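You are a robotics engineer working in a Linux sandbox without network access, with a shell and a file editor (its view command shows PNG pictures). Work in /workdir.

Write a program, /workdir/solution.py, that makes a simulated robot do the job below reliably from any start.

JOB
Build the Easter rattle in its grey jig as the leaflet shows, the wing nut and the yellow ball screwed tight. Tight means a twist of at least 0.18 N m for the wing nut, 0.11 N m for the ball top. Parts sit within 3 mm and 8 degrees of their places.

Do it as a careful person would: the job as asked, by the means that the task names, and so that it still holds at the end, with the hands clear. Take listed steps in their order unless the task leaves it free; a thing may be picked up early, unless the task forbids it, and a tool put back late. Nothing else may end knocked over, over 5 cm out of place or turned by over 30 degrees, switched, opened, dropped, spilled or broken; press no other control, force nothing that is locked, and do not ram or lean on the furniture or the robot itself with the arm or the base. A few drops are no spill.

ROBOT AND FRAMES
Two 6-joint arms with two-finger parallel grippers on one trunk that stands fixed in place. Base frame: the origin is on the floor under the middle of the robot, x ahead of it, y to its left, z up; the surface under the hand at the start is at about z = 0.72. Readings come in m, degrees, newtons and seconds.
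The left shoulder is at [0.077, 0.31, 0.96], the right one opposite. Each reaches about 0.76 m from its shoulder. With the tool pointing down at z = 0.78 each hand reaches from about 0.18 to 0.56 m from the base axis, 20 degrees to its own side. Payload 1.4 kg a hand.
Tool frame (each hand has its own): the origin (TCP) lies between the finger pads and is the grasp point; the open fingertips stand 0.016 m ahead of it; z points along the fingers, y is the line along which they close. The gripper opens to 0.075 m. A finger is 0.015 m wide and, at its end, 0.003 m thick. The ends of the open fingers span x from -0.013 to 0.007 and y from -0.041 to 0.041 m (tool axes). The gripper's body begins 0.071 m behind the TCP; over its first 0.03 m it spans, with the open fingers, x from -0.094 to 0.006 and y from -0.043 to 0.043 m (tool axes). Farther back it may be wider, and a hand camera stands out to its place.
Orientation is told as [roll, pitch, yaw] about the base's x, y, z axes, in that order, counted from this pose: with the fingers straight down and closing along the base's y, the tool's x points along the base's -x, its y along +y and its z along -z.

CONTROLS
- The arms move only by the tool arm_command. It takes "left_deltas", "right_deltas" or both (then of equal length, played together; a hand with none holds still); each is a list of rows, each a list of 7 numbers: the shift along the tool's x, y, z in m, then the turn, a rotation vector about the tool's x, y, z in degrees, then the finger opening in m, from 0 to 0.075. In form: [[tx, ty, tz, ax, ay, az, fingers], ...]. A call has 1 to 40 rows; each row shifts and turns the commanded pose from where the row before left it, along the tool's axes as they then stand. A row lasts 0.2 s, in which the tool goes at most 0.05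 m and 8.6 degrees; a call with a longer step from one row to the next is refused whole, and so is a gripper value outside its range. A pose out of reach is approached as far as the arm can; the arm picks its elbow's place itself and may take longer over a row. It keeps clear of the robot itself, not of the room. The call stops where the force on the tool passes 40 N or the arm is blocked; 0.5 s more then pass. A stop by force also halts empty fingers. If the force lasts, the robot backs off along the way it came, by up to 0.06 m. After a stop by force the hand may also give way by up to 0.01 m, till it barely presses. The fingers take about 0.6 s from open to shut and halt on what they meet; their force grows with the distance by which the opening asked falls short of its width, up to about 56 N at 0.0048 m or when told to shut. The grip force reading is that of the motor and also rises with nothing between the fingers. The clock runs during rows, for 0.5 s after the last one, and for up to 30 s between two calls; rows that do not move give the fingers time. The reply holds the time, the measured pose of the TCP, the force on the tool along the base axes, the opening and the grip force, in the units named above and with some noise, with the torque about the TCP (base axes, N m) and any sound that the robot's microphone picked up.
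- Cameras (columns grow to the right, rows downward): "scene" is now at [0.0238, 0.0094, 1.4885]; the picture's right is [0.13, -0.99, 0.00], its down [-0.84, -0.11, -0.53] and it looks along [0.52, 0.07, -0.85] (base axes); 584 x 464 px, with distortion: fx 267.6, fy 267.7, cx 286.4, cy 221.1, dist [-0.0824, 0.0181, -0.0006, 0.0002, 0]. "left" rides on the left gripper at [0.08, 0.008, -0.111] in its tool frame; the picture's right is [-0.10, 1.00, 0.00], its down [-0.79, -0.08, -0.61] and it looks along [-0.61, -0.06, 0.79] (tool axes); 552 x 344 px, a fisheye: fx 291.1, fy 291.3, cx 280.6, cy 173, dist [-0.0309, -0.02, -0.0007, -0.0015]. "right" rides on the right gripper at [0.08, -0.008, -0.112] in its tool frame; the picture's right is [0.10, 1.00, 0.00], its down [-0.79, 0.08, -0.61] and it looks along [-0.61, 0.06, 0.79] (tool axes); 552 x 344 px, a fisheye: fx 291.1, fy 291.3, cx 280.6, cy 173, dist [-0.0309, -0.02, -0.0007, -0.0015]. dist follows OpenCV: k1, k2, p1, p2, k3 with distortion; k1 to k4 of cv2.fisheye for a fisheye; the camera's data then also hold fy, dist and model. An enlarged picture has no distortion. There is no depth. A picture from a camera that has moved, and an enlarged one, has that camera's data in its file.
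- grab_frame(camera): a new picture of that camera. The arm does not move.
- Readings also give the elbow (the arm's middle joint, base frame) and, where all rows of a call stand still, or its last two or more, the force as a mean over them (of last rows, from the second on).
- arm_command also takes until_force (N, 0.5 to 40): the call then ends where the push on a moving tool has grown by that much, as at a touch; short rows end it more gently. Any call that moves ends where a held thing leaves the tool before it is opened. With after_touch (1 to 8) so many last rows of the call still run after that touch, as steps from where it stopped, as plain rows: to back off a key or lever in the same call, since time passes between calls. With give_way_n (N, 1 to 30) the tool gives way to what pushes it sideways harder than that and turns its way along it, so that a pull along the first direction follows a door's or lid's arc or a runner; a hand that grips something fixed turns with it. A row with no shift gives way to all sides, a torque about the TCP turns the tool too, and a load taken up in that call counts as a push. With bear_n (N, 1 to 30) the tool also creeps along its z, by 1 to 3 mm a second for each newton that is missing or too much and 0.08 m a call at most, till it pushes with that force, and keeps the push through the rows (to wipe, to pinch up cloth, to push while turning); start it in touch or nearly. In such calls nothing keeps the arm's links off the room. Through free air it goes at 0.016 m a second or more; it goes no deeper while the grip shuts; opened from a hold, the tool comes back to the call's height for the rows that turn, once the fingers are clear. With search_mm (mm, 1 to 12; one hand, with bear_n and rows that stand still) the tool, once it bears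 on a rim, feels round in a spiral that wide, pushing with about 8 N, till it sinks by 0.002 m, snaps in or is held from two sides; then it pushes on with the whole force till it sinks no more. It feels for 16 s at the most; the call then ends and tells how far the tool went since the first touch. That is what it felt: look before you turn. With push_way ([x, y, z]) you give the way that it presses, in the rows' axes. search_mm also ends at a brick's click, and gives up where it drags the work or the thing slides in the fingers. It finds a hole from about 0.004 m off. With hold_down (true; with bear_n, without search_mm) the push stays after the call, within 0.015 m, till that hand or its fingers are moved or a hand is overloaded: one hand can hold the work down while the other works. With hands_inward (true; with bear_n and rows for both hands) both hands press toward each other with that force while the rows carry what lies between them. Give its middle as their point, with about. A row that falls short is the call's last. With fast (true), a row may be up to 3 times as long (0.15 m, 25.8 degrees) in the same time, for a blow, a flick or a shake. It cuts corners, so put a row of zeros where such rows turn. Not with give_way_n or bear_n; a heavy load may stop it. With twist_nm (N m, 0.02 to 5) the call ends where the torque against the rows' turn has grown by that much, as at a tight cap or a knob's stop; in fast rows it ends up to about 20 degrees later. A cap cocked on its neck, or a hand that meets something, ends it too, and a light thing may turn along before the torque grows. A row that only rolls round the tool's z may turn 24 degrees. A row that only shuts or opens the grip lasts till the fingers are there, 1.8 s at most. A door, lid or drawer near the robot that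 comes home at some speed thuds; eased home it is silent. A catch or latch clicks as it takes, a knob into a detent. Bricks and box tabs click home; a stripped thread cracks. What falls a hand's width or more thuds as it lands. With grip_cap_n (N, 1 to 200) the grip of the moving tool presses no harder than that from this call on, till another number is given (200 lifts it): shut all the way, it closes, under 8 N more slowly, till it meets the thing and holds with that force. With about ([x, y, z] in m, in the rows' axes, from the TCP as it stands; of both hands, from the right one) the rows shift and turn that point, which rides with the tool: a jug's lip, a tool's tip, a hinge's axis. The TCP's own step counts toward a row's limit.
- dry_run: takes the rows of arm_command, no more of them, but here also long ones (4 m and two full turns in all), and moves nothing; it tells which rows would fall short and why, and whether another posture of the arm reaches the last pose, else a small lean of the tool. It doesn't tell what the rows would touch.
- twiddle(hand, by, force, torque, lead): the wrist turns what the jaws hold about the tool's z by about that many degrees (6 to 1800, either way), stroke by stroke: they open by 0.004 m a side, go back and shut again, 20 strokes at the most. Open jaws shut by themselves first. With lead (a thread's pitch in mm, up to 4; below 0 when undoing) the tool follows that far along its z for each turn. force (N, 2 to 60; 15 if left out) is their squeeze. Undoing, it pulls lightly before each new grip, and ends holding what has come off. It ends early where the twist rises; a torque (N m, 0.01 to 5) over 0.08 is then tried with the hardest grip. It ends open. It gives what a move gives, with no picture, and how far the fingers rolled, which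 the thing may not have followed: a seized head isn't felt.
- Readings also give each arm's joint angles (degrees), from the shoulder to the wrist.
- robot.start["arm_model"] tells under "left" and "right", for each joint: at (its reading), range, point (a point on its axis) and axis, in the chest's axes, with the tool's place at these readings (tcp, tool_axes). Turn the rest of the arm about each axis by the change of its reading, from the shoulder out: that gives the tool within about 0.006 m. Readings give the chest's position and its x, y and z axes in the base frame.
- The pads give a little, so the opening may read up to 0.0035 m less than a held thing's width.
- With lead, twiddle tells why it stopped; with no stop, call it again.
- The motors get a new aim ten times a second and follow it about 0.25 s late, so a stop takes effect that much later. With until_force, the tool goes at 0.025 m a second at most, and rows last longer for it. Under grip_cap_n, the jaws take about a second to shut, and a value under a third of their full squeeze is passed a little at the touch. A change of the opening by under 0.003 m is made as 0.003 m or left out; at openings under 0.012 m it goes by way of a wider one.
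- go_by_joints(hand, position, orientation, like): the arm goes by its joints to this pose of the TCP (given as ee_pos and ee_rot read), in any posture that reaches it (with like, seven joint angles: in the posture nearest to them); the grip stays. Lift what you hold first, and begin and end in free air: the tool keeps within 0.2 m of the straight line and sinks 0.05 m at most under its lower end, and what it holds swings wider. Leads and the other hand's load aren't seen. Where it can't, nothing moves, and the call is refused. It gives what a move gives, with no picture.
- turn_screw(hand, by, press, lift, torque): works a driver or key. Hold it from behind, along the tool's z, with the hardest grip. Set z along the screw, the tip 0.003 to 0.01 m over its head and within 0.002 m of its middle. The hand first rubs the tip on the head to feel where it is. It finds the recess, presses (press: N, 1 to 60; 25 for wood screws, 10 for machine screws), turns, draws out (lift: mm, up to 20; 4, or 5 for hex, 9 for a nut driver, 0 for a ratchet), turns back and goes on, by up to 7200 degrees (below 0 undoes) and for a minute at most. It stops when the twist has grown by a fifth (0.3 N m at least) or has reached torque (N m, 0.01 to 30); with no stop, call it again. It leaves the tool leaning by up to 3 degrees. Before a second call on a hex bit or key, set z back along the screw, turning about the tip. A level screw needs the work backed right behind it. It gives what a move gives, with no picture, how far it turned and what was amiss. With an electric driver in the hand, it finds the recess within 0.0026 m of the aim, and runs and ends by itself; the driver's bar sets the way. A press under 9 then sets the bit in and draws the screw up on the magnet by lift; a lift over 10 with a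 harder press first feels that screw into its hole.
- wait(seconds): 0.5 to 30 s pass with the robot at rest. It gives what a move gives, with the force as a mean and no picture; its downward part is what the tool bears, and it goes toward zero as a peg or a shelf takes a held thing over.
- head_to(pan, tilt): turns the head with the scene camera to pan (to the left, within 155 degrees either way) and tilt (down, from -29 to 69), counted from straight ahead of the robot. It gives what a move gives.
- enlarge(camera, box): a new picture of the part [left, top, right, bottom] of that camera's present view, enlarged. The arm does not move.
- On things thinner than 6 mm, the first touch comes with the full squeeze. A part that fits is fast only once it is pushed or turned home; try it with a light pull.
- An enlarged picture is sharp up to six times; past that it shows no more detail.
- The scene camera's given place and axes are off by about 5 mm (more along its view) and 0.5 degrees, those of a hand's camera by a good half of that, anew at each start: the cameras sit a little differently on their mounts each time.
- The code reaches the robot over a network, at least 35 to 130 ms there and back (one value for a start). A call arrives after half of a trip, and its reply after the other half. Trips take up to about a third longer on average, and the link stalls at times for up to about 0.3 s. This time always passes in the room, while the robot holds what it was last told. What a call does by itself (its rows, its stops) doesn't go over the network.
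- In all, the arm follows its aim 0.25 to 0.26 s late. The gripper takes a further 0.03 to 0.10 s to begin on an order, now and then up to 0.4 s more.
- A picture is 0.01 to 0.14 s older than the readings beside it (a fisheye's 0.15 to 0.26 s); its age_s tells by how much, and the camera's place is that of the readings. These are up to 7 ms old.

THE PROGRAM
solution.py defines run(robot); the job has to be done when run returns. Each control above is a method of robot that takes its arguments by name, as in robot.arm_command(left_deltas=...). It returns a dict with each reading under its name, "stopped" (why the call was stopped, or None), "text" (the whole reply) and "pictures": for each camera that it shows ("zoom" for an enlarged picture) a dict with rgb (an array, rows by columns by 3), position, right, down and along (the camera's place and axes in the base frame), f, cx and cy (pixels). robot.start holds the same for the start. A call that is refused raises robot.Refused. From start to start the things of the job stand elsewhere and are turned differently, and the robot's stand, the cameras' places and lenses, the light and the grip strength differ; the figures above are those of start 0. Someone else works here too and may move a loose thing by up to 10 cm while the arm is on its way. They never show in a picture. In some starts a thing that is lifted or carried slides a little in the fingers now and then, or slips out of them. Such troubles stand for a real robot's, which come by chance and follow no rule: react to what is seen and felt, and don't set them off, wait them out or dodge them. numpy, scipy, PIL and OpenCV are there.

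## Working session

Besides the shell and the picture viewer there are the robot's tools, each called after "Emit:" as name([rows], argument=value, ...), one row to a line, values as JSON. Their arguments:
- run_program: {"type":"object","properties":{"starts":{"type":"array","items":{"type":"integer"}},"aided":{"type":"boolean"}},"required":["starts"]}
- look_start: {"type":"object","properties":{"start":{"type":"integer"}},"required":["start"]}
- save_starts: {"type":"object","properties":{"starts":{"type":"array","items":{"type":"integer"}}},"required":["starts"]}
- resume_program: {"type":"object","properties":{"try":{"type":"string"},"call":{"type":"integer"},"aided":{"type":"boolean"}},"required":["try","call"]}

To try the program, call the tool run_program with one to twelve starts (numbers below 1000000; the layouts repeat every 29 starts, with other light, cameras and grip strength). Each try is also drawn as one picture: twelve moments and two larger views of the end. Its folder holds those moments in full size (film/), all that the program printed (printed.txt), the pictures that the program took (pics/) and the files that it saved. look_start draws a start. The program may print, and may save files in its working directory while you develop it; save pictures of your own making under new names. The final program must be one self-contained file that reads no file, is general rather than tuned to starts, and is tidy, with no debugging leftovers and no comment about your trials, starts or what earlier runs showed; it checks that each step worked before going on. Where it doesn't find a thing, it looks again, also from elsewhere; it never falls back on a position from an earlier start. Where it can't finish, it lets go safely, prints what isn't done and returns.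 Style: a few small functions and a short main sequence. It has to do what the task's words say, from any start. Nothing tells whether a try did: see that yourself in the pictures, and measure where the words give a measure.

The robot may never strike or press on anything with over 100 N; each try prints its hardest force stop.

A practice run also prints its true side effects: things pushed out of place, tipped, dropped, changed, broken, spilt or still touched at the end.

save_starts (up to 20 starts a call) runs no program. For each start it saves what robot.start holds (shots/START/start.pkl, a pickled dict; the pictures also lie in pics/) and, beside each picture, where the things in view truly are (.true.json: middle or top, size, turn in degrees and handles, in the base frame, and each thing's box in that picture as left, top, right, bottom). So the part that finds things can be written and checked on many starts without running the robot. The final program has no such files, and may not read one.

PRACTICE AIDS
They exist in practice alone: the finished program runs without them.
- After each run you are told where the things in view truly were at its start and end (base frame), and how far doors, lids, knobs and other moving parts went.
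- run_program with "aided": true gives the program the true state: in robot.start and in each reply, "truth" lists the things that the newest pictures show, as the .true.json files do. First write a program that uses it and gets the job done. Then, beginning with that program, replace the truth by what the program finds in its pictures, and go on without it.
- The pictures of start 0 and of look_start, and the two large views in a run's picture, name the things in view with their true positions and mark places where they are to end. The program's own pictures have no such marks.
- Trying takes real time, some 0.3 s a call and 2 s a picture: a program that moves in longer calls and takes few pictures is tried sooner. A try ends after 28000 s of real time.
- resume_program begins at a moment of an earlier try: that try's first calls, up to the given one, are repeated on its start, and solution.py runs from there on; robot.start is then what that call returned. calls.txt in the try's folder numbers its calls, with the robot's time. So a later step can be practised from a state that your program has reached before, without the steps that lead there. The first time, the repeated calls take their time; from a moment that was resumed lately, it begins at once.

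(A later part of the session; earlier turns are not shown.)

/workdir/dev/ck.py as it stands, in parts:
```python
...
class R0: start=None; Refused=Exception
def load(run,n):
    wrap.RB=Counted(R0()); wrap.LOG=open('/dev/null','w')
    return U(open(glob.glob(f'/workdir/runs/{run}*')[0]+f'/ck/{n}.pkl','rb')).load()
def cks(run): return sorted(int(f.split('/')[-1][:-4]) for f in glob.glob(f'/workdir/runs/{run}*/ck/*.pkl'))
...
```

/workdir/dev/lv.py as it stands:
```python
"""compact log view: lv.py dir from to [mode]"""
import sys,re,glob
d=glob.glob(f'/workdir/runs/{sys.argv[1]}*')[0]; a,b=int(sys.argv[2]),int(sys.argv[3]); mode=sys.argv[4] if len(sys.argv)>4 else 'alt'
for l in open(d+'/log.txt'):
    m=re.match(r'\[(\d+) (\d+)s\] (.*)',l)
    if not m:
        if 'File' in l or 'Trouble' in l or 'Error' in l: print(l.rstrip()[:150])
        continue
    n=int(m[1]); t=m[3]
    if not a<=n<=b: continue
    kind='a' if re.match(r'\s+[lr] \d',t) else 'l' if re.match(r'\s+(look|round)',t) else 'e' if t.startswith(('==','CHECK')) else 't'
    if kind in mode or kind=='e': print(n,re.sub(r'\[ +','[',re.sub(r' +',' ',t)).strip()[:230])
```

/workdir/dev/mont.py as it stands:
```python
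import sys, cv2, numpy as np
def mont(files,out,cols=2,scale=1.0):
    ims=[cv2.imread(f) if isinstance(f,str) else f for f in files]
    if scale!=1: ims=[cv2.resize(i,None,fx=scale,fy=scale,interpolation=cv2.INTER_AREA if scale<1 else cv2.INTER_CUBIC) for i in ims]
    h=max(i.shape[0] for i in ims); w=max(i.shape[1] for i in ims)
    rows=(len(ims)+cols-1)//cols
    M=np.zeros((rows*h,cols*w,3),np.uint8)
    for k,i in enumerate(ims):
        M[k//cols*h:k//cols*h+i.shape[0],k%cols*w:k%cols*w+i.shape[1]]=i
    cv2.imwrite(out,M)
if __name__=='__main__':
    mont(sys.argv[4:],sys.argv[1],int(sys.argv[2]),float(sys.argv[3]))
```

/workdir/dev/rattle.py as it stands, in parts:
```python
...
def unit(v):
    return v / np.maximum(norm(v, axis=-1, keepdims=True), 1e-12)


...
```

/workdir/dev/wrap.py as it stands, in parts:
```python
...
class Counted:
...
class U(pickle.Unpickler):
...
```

View /tmp/m.png

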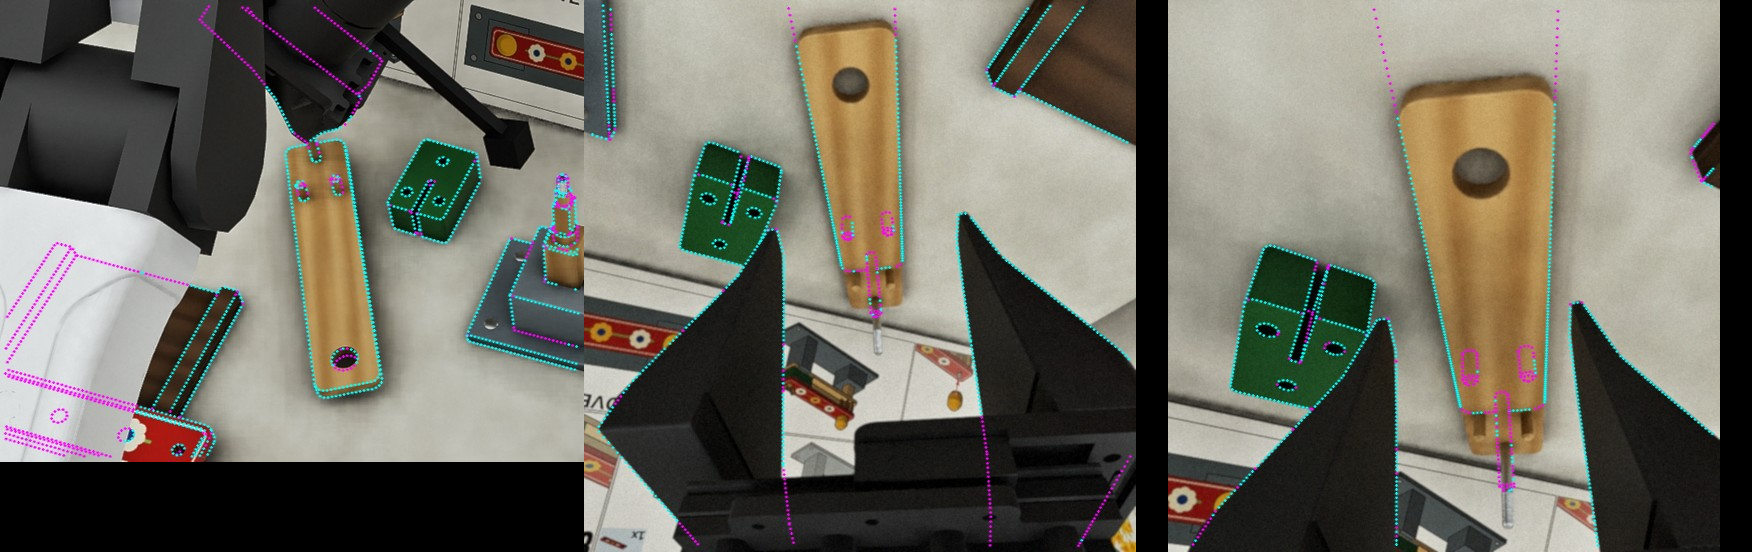

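```bash
cd /workdir/dev; python lv.py 028_start2 270 330 alt | cut -c1-150 | awk 'NR<75'
```

```text
270 lookH f1450 jig 0.74 0.1/0.0; plain 0.78 0.6/0.8; handle 0.50 0.4/0.2; cog 0.50 0.2/0.1
270 thread cog 2.1 0.7 -1.3 0 [-0.3 0.5 2.1 -0.1 0.3 -0.4] [1.4 -1. 0. 0. 0. 0. ]
271 l 1 at [515.3 78.1 828.9] lead [1.4 -1.4 -3.5 0. -0.2 0.2] F [0.9 0. 2.3] M [3. 7. -6.] w42.7 g54
272 look f810 cog 0.73 0.1/0.1; plain 0.82 1.2/1.0; handle 0.62 0.2/0.3
273 lookH f1450 jig 0.74 0.1/0.0; plain 0.77 0.6/0.8; handle 0.61 0.3/0.1; cog 0.51 0.3/0.1
273 thread cog 0.4 0.6 -3.3 0 [-0.4 0.3 0.4 -0. 0.4 -0.2] [1.6 -1.3 0. 0. 0. 0. ]
274 l 1 at [514.5 79. 829.1] lead [0.5 -0.7 -1. -0.1 -0.1 -0. ] F [0.3 0.4 0.3] M [4. 6. 1.] w42.7 g54
275 l 0 at [514.6 79.2 829.1] lead [0.4 -0.9 -1. -0.1 -0.1 -0. ] F [0.6 -0.5 0.1] M [1. -1. 0.] w55.8 g0
276 l 2 at [513.1 79.9 854.6] lead [1.3 -0.7 4.5 -0.2 -0.4 0.1] F [-1.4 1.6 -0.6] M [0. -1. -1.] w55.8 g0
277 look f866 plain 0.84 1.1/0.6; handle 0.59 0.4/0.4; cog 0.81 1.0/0.2
278 lookH f1450 jig 0.74 0.1/0.0; plain 0.80 0.7/0.9; handle 0.44 0.4/0.4; cog 0.61 0.7/0.1
278 inspect cog 1.1 1.4 [1.1 -0.4 -1.1 -0.1 -0.6 0.2]
278 CHECKPOINT 278 step
278 CHECKPOINT 278 done cog
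278 == plan block
278 == pick right block 402
279 l 3 at [512.6 79.6 903.6] lead [0.6 0.1 4. -0.2 -0.3 0. ] F [0.4 -0.7 -0.9] M [-1. -2. 0.] w55.8 g0
280 l 20 at [210.4 501.9 969.5] lead [-1.1 -1.6 0.5 -0.2 -0.1 -0.1] F [0.4 0.2 -0.6] M [4. 1. 1.] w55.8 g0
281 l 1 at [210.4 501.9 969.5] lead [-1.1 -1.6 0.5 -0.2 -0.1 -0.1] F [0.7 0.2 -0.5] M [1. 0. -1.] w55.8 g0
282 r 1 at [197. -507.9 970.5] lead [0.2 -0.3 0. -0.1 -0.1 0.1] F [-0.8 -0.7 -0.1] M [-5. 0. 1.] w63.9 g0
283 r 24 at [348. -44.2 908.1] lead [0.7 0.5 -0.7 -0.1 -0.3 -0.1] F [-0.7 -1.4 -0.6] M [2. 2. 0.] w63.9 g0
284 r 5 at [348.9 -41.9 823.4] lead [-0.2 -1.8 -2.8 -0.5 -0. 0.1] F [0.6 -0.1 0.5] M [-2. 5. 1.] w63.9 g0
285 round fingers 0.67 5.2/0.1; jig 0.68 9.9/2.3; block* 0.91(0.79) 8.7/1.1; rack 0.91 4.3/0.7; reed 0.46 1.2/0.5
286 r 3 at [345.7 -43.7 783.4] lead [-0.8 -0.1 -2.3 0.3 0.3 -0.3] F [0.6 0.3 1.2] M [-3. -2. -1.] w52.0 g0
287 look f705 fingers 0.75 0.2/0.2; block 0.84 1.6/0.5
288 r 2 at [345.7 -42.7 763.7] lead [-1.3 -0.7 -1.9 -0. 0.3 -0.2] F [-0.2 0.4 0.4] M [-1. 1. 0.] w52.0 g0
289 look f647 fingers 0.79 0.1/0.1; block 0.84 0.1/0.2
290 r 1 at [345. -42.9 749.7] lead [-0.6 -0.3 -2. -0.2 0.2 -0.2] F [0.3 -0.1 0.8] M [-3. -3. -2.] w52.0 g0
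291 r 1 at [345.1 -42.9 747. ] lead [-1.1 -0.5 -2.3 -0.2 0.2 -0.2] F [0.1 0.2 0.8] M [2. 3. 0.] w52.0 g0
292 r 0 at [345.2 -43. 746.7] lead [-1.2 -0.4 -2. -0.1 0.2 -0.1] F [0.7 3.1 0.8] M [-4. -2. -2.] w38.8 g54
293 r 2 at [343.6 -45.1 777.3] lead [1.6 2.1 4.4 0.6 -0.5 0. ] F [0. 0. -1.4] M [4. 4. 2.] w38.8 g54
294 look f630 block 0.79 1.3/0.3
294 CHECKPOINT 294 picked
294 == thread_on right
295 r 7 at [343.6 -46.6 907.7] lead [0.3 1.2 5.6 0.3 -0.4 0.1] F [1. -0.4 -0.4] M [3. 0. 1.] w38.8 g54
296 r 32 at [523.8 -74. 911.7] lead [1.5 0.2 1.1 0.3 -0.1 0. ] F [-1.8 -1.1 0. ] M [-3. -1. -1.] w38.8 g55
297 r 1 at [523.8 -74. 911.7] lead [1.5 0.2 1.1 0.3 -0.1 0. ] F [-1.9 -0.1 -1.8] M [-2. 0. -3.] w38.8 g54
298 round fingers 0.58 0.2/0.2; block 0.76 0.1/0.1; jig 0.44 5.1/2.0
299 r 2 at [522.8 -75. 880. ] lead [1.8 0.9 6.2 0.4 -1. -0.1] F [1.4 1.1 0.4] M [-3. 1. 2.] w38.8 g54
300 look f646 block 0.72 0.1/0.0; plain 0.56 10.1/1.2
301 lookH f1406 jig 0.73 0.0/0.1; plain 0.81 0.3/0.4; block* 0.75(0.63) 1.9/3.5
302 r 1 at [518.1 -76.5 874.8] lead [2.3 0.1 4.8 0.6 -0.6 -0. ] F [2.6 1. -0.6] M [-4. 3. 1.] w38.8 g54
303 look f659 block 0.69 1.6/4.1; plain 0.79 1.1/0.3
304 lookH f1392 jig 0.77 0.0/0.0; plain 0.84 0.2/0.3; block 0.73 0.5/0.2
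304 thread block 45.4 3.2 51.0 0 [-1.4 -1.1 45.4 1.7 -0.7 1.7] [0. 0. 0. 0. 0. 0.]
305 r 1 at [519.7 -76.4 880.5] lead [0.2 2. 0.2 0.1 0.2 0.2] F [-4. -1.6 -0.3] M [5. -2. 1.] w38.8 g54
306 look f644 block 0.73 0.1/0.1; plain 0.81 2.2/0.2
307 lookH f1377 jig 0.75 0.0/0.1; plain 0.82 0.3/0.1; block* 0.85(0.74) 1.3/2.7
307 thread block 51.4 5.5 51.0 1 [1.5 -3.9 51.4 -2.7 1.1 -2.2] [0.9 0.6 0. -0.6 0. -0.6]
308 r 1 at [518. -73.2 876.4] lead [0.4 1.7 3.5 0.5 -0.3 0.3] F [11.5 3.3 0.4] M [-4. 1. 5.] w38.8 g54
309 look f638 block 0.72 0.3/2.0; plain 0.67 1.6/0.5
310 lookH f1392 jig 0.78 0.0/0.1; plain 0.82 0.3/0.3; block 0.70 0.7/0.1
310 thread block 46.9 4.1 51.0 2 [-1.7 2.9 46.9 0.9 -1.1 1.3] [-0. 3. 0. 0.6 -0.2 0.3]
311 r 1 at [518.5 -73.6 880.6] lead [0.9 0. -0.3 -0.1 0.2 -0.4] F [-3. -0.5 -0.6] M [-3. -2. 0.] w38.8 g54
312 look f643 block 0.76 0.1/0.2; plain 0.76 1.1/0.3
313 lookH f1377 jig 0.76 0.0/0.1; plain 0.85 0.2/0.1; block 0.75 0.5/0.2
313 thread block 52.7 2.3 51.0 3 [-0.1 2. 52.7 0.7 -0.3 0.4] [1. 1.2 0. 0.5 -0. -0.1]
314 r 1 at [518.7 -74.3 876.6] lead [0.8 -0.4 0.7 -0.1 0. -0.1] F [0.6 1.2 0.2] M [-1. 0. -2.] w38.8 g54
315 look f643 block 0.73 0.1/0.1; plain 0.75 0.2/0.2
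316 lookH f1392 jig 0.77 0.0/0.1; plain 0.84 0.2/0.1; block 0.72 0.3/0.1
316 thread block 47.8 0.7 48.7 0 [0.2 0.6 47.8 0.5 -0. 0.1] [1.1 0. 0. 0.5 -0. -0.1]
317 r 1 at [517.7 -74.5 871.1] lead [1.7 -0.6 1.3 -0. -0.2 -0.1] F [1.5 0.1 0.4] M [1. 2. 1.] w38.8 g53
318 look f643 block 0.73 0.0/0.1; plain 0.74 0.5/0.4
319 lookH f1407 jig 0.77 0.0/0.0; plain 0.82 0.4/0.2; block 0.79 0.1/0.1
319 thread block 42.3 0.6 43.8 0 [-0.3 0.2 42.3 0.4 0.1 0.3] [1. -0.3 0. 0.5 -0. -0.1]
320 r 1 at [517.7 -74.7 867.1] lead [1.5 -0.7 -0.2 0. -0.1 -0.3] F [3.4 0.7 1.5] M [-2. 3. 4.] w38.8 g54
321 look f643 block 0.74 0.0/0.1; plain 0.62 1.7/0.7
322 lookH f1407 jig 0.76 0.1/0.0; plain 0.77 0.6/0.4; block 0.76 0.3/0.2
322 thread block 38.1 0.5 38.3 0 [-0.5 0. 38.1 0.3 0. 0.1] [1.1 -0.5 0. 0.5 -0. -0.1]
323 r 1 at [518.3 -75.5 864.1] lead [1. 0.2 -0.9 0.2 -0. -0. ] F [0.7 0.1 0. ] M [0. 3. 3.] w38.8 g54
324 look f643 block 0.71 0.0/0.1; plain 0.61 0.4/0.7
325 lookH f1407 jig 0.77 0.1/0.0; plain 0.79 0.2/0.3; block 0.74 0.6/0.1
325 thread block 34.7 0.5 34.1 0 [-0.1 -0.3 34.7 0.3 -0.1 -0.2] [1.4 -0.5 0. 0.5 -0. -0.1]
326 r 1 at [518.6 -74.9 862.8] lead [0.8 -0.3 -2.5 0.2 0.2 0.1] F [-0.2 0.6 0. ] M [-2. 4. 2.] w38.8 g54
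```

```bash
cd /workdir/dev; python lv.py 028_start2 326 400 lt | grep -v ' look f' | cut -c1-130 | head -50; E=../runs/028_start2/ov; python mont.py /tmp/m.png 3 1 $E/0337.jpg $E/0346.jpg $E/0355.jpg $E/0370.jpg $E/0400.jpg $E/0452.jpg
```

```text
328 lookH f1423 jig 0.77 0.0/0.0; plain 0.81 0.3/0.5; block 0.78 0.4/0.2
328 thread block 32.4 0.7 30.7 0 [0.5 0.1 32.4 0.3 -0.2 -0.4] [1.5 -0.3 0. 0.5 -0. -0.1]
331 lookH f1407 jig 0.76 0.0/0.0; plain 0.80 0.2/0.4; block 0.78 0.5/0.1
331 thread block 29.8 0.5 28.4 0 [0.1 -0.4 29.8 0.1 -0.1 0. ] [1.1 -0.3 0. 0.5 -0. -0.1]
334 lookH f1407 jig 0.76 0.0/0.0; plain 0.79 0.3/0.4; block 0.78 0.4/0.2
334 thread block 29.2 0.7 25.8 0 [0.5 -0.3 29.2 0.1 -0.1 -0.1] [1.1 -0.1 0. 0.5 -0. -0.1]
337 lookH f1423 jig 0.73 0.0/0.1; plain 0.80 0.2/0.2; block 0.73 0.4/0.2
337 thread block 25.3 1.1 23.8 0 [-0.7 0.2 25.3 0.4 0.1 0.5] [0.8 0.1 0. 0.5 -0. -0.1]
340 lookH f1423 jig 0.73 0.0/0.1; plain 0.81 0.2/0.2; block 0.71 0.2/0.1
340 thread block 24.8 0.7 21.3 0 [0.4 0. 24.8 0.3 0.1 0.4] [1.2 -0.1 0. 0.5 -0. -0.1]
343 lookH f1440 jig 0.74 0.1/0.1; plain 0.84 0.3/0.2; block 0.79 0.1/0.1
343 thread block 20.4 0.6 19.3 0 [-0.3 -0.4 20.4 0.3 0.2 -0. ] [1. -0.1 0. 0.5 -0. -0.1]
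346 lookH f1440 jig 0.75 0.0/0.1; plain 0.84 0.3/0.2; block 0.78 0.0/0.1
346 thread block 19.1 0.5 16.4 0 [-0.1 -0.3 19.1 0.3 0.1 -0.1] [1.2 0.2 0. 0.5 -0. -0.1]
349 lookH f1456 jig 0.74 0.1/0.1; plain 0.82 0.3/0.2; block 0.79 0.2/0.1
349 thread block 17.3 0.5 14.4 0 [0.4 -0. 17.3 0.8 0.2 -0. ] [1.2 0.4 0. 0.5 -0. -0.1]
352 lookH f1456 jig 0.75 0.1/0.1; plain 0.84 0.3/0.2; block 0.80 0.0/0.1
352 thread block 15.2 0.4 12.4 0 [0.1 0.1 15.2 1. 0.2 0.1] [1. 0.4 0. 0.5 -0. -0.1]
355 lookH f1454 jig 0.76 0.0/0.1; plain 0.87 0.4/0.2; block 0.77 0.3/0.1
355 thread block 11.1 0.6 10.4 0 [-0.2 -0.3 11.1 0.7 0.2 0.3] [0.9 0.3 0. 0.3 -0. -0.1]
358 lookH f1470 jig 0.76 0.1/0.1; plain 0.85 0.7/0.3; block 0.75 0.6/0.1
358 thread block 10.1 0.5 7.1 0 [-0.4 -0. 10.1 0.4 0.1 -0.1] [1. 0.5 0. 0.3 -0. -0.1]
361 lookH f1470 jig 0.78 0.1/0.1; plain 0.86 0.2/0.3; block 0.69 0.7/0.2
361 thread block 6.5 0.4 5.1 0 [-0.1 -0.1 6.5 0.4 0.3 -0.3] [1.3 0.5 0. 0.3 -0. -0.1]
364 lookH f1472 jig 0.76 0.1/0.1; plain 0.87 0.2/0.1; block 0.77 0.3/0.2
364 thread block 4.0 0.5 2.5 0 [-0.1 -0.2 4. 0.4 0.2 -0.4] [1.3 0.6 0. 0.3 -0. -0.1]
367 lookH f1472 jig 0.75 0.1/0.1; plain 0.87 0.2/0.1; block 0.80 0.1/0.1
367 thread block 3.3 0.4 -0.0 0 [-0. -0.1 3.3 0.3 0.3 -0.3] [1.4 0.7 0. 0.3 -0. -0.1]
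370 lookH f1472 jig 0.77 0.1/0.1; plain 0.87 0.2/0.1; block 0.79 0.1/0.1
370 thread block 3.1 0.3 -2.0 0 [0. -0.1 3.1 0.3 0.2 -0.3] [1.4 0.8 0. 0.3 -0. -0.1]
373 lookH f1472 jig 0.76 0.1/0.1; plain 0.87 0.2/0.1; block 0.81 0.1/0.1
373 thread block 2.9 0.3 -4.0 0 [0. 0. 2.9 0.3 0.1 -0.3] [1.4 0.8 0. 0.3 -0. -0.1]
376 lookH f1472 jig 0.74 0.1/0.1; plain 0.87 0.1/0.1; block 0.80 0.2/0.2
376 thread block 2.9 0.4 -5.0 1 [0.1 0.2 2.9 0.4 0.1 -0.3] [1.3 0.8 0. 0.3 -0. -0.1]
379 lookH f1472 jig 0.75 0.1/0.1; plain 0.87 0.1/0.1; block 0.77 0.2/0.1
379 thread block 3.1 0.4 -6.0 2 [0.1 0.2 3.1 0.6 0.1 -0.2] [1.3 0.7 0. 0.3 -0. -0.1]
382 lookH f1472 jig 0.75 0.1/0.1; plain 0.87 0.1/0.1; block 0.75 0.3/0.1
382 thread block 3.1 0.4 -6.9 3 [0.1 0.3 3.1 0.5 0.1 -0.1] [1.3 0.6 0. 0.3 -0. -0.1]
385 lookH f1472 jig 0.75 0.1/0.1; plain 0.87 0.1/0.2; block 0.79 0.1/0.1
385 thread block 3.3 0.6 -6.9 4 [0. 0.5 3.3 0.7 0.1 -0.1] [1.2 0.4 0. 0.3 -0. -0.1]
388 lookH f1472 jig 0.76 0.1/0.1; plain 0.87 0.2/0.1; block 0.79 0.1/0.1
388 thread block 3.4 0.5 -6.7 5 [0. 0.4 3.4 0.6 -0. -0. ] [1.2 0.1 0. 0.3 -0. -0.1]
391 lookH f1456 jig 0.75 0.1/0.1; plain 0.85 0.7/0.2; block 0.69 0.7/0.2
391 thread block 6.9 1.1 11.4 0 [-0.8 0.2 6.9 0.2 0.6 0.3] [0. -0. 0. 0. -0. -0.]
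394 lookH f1472 jig 0.77 0.1/0.1; plain 0.89 0.3/0.1; block 0.76 0.1/0.1
394 thread block 3.8 0.4 2.9 0 [-0. 0.3 3.8 0.2 0.1 0.1] [0.5 -0.1 0. 0. 0. 0. ]
397 lookH f1472 jig 0.76 0.1/0.1; plain 0.89 0.2/0.1; block 0.77 0.0/0.1
397 thread block 3.6 0.4 -0.2 0 [0. 0.3 3.6 0.1 0. 0.1] [0.5 -0.3 0. 0. 0. 0. ]
400 lookH f1472 jig 0.76 0.1/0.1; plain 0.89 0.1/0.1; block 0.77 0.0/0.1
400 thread block 3.5 0.4 -2.2 0 [0. 0.3 3.5 0.1 0. 0.1] [0.5 -0.5 0. 0. 0. 0. ][ WARN:0@0.014] global loadsave.cpp:275 findDecoder imread_('../runs/028_start2/ov/0452.jpg'): can't open/read file: check file path/integrity
Traceback (most recent call last):
  File "/workdir/dev/mont.py", line 12, in <module>
    mont(sys.argv[4:],sys.argv[1],int(sys.argv[2]),float(sys.argv[3]))
    ~~~~^^^^^^^^^^^^^^^^^^^^^^^^^^^^^^^^^^^^^^^^^^^^^^^^^^^^^^^^^^^^^^
  File "/workdir/dev/mont.py", line 5, in mont
    h=max(i.shape[0] for i in ims); w=max(i.shape[1] for i in ims)
  File "/workdir/dev/mont.py", line 5, in <genexpr>
    h=max(i.shape[0] for i in ims); w=max(i.shape[1] for i in ims)
          ^^^^^^^
AttributeError: 'NoneType' object has no attribute 'shape'
```

View /tmp/m.png

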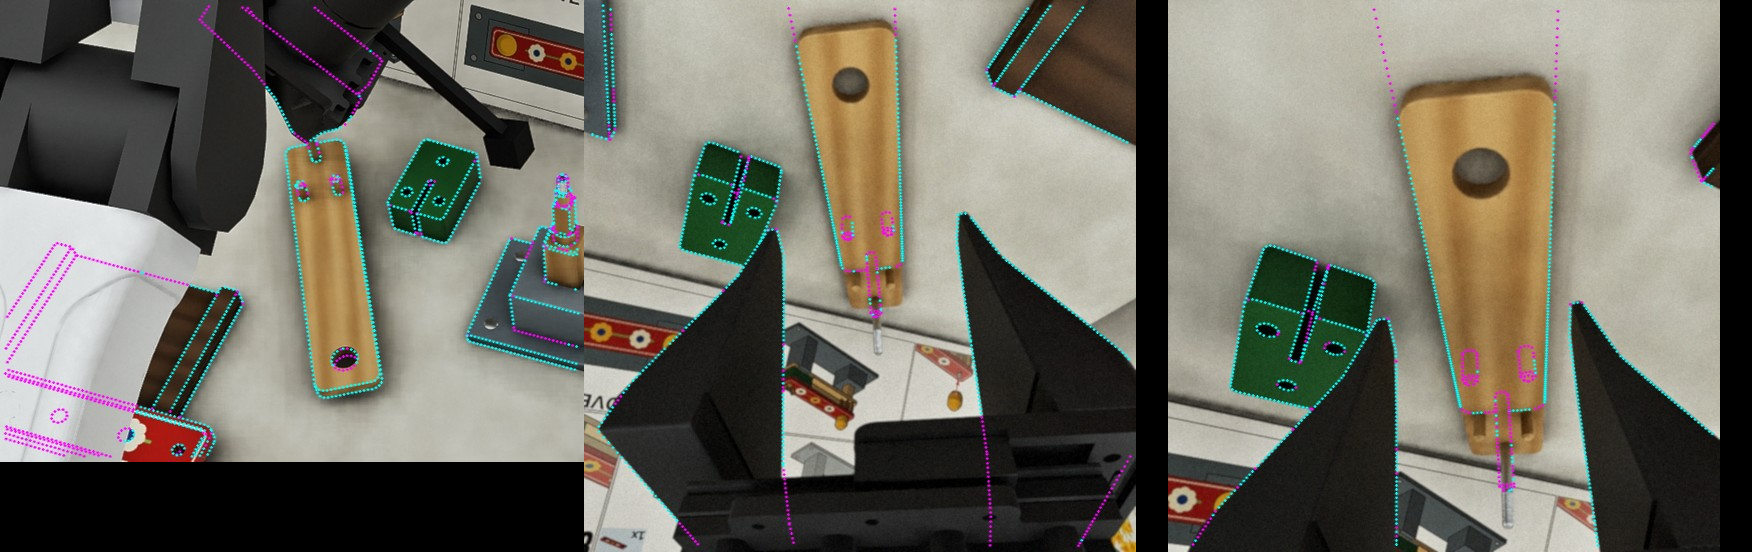

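```bash
cd /workdir/runs/028_start9; cat pics/885_zoom.json; echo; sed -n '883,887p' calls.txt | cut -c1-300; ls; du -sh . ; df -h /workdir | tail -1; cat /workdir/dev/dbg.py /workdir/dev/ck.py /workdir/dev/build.py; for s in 0 1 2 3 4 5 6 8 9 10 11 13; do ls ../028_start$s/data.pkl; done
```

```text
883 1062.2 s enlarge
884 1063.6 s arm_command
885 1063.7 s enlarge
886 1064.4 s enlarge
887 1065.8 s arm_command
calls.txt
ck
data.pkl
film
film.png
lk
log.txt
ov
pics
printed.txt
solution.py
379M	.
/dev/vda        252G  6.2G   75G   8% /
import cv2,numpy as np
import rattle as r
def draw(view,bodies,others=()):
    img=view.rgb[...,::-1].copy()
    for body in bodies:
        X,uv,normal=r.outline(view,body,[b for b in [*bodies,*others] if b is not body],4)
        if not len(X): continue
        at,clear=r.edge_offsets(view,uv,normal,4)
        good=(np.minimum(2*clear,1)*np.exp(-(at/1.8)**2)).max(1)>0.4
        for p,g in zip(uv,good): cv2.circle(img,tuple(np.round(p*16).astype(int)),12,(255,255,0) if g else (255,0,255),-1,cv2.LINE_AA,4)
    return img
import wrap,glob,sys,pickle
from wrap import *
class R0: start=None; Refused=Exception
def load(run,n):
    wrap.RB=Counted(R0()); wrap.LOG=open('/dev/null','w')
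    return U(open(glob.glob(f'/workdir/runs/{run}*')[0]+f'/ck/{n}.pkl','rb')).load()
def cks(run): return sorted(int(f.split('/')[-1][:-4]) for f in glob.glob(f'/workdir/runs/{run}*/ck/*.pkl'))
if __name__=='__main__':
  for run in sys.argv[1:]:
    for n in cks(run):
        w,x=load(run,n)
        for a in w.arms.values():
            if abs(a.read[1,3])<0.45: print(n,a.name[0],'tool-read',np.r_[(a.tool-a.read)[:3,3]*1000,np.degrees(rotvec(a.tool[:3,:3]@a.read[:3,:3].T))],'off',np.degrees(a.errors[:6]),'give',np.degrees(a.errors[7:11]),'base',a.errors[12:15]*1000,round(np.degrees(a.errors[15]),1),'cam',md(twist(inv(a.mount)@a.camera.local)),'jig',w.things['jig'].T[:3,3]*1000)
def lk(run,n):
    """state before look n, the arm, and the view"""
    wrap.RB=Counted(R0()); wrap.LOG=open('/dev/null','w')
    w,side,jpg,f,c=U(open(glob.glob(f'/workdir/runs/{run}*')[0]+f'/lk/{n}.pkl','rb')).load()
    a=w.arms[side]; return w,a,View([dict(rgb=cv2.imdecode(np.frombuffer(jpg,np.uint8),1),f=f,cx=c[0],cy=c[1])],a.camera)
import glob
open('/workdir/dev/rattle.py','w').write(''.join(open(f).read() for f in sorted(glob.glob('/workdir/src/[a-z]_*.py'))))
../028_start0/data.pkl
../028_start1/data.pkl
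../028_start3/data.pkl
../028_start4/data.pkl
../028_start5/data.pkl
../028_start6/data.pkl
../028_start8/data.pkl
../028_start9/data.pkl
../028_start10/data.pkl
../028_start11/data.pklcat: pics/885_zoom.json: No such file or directory
ls: cannot access '../028_start2/data.pkl': No such file or directory
ls: cannot access '../028_start13/data.pkl': No such file or directory
```

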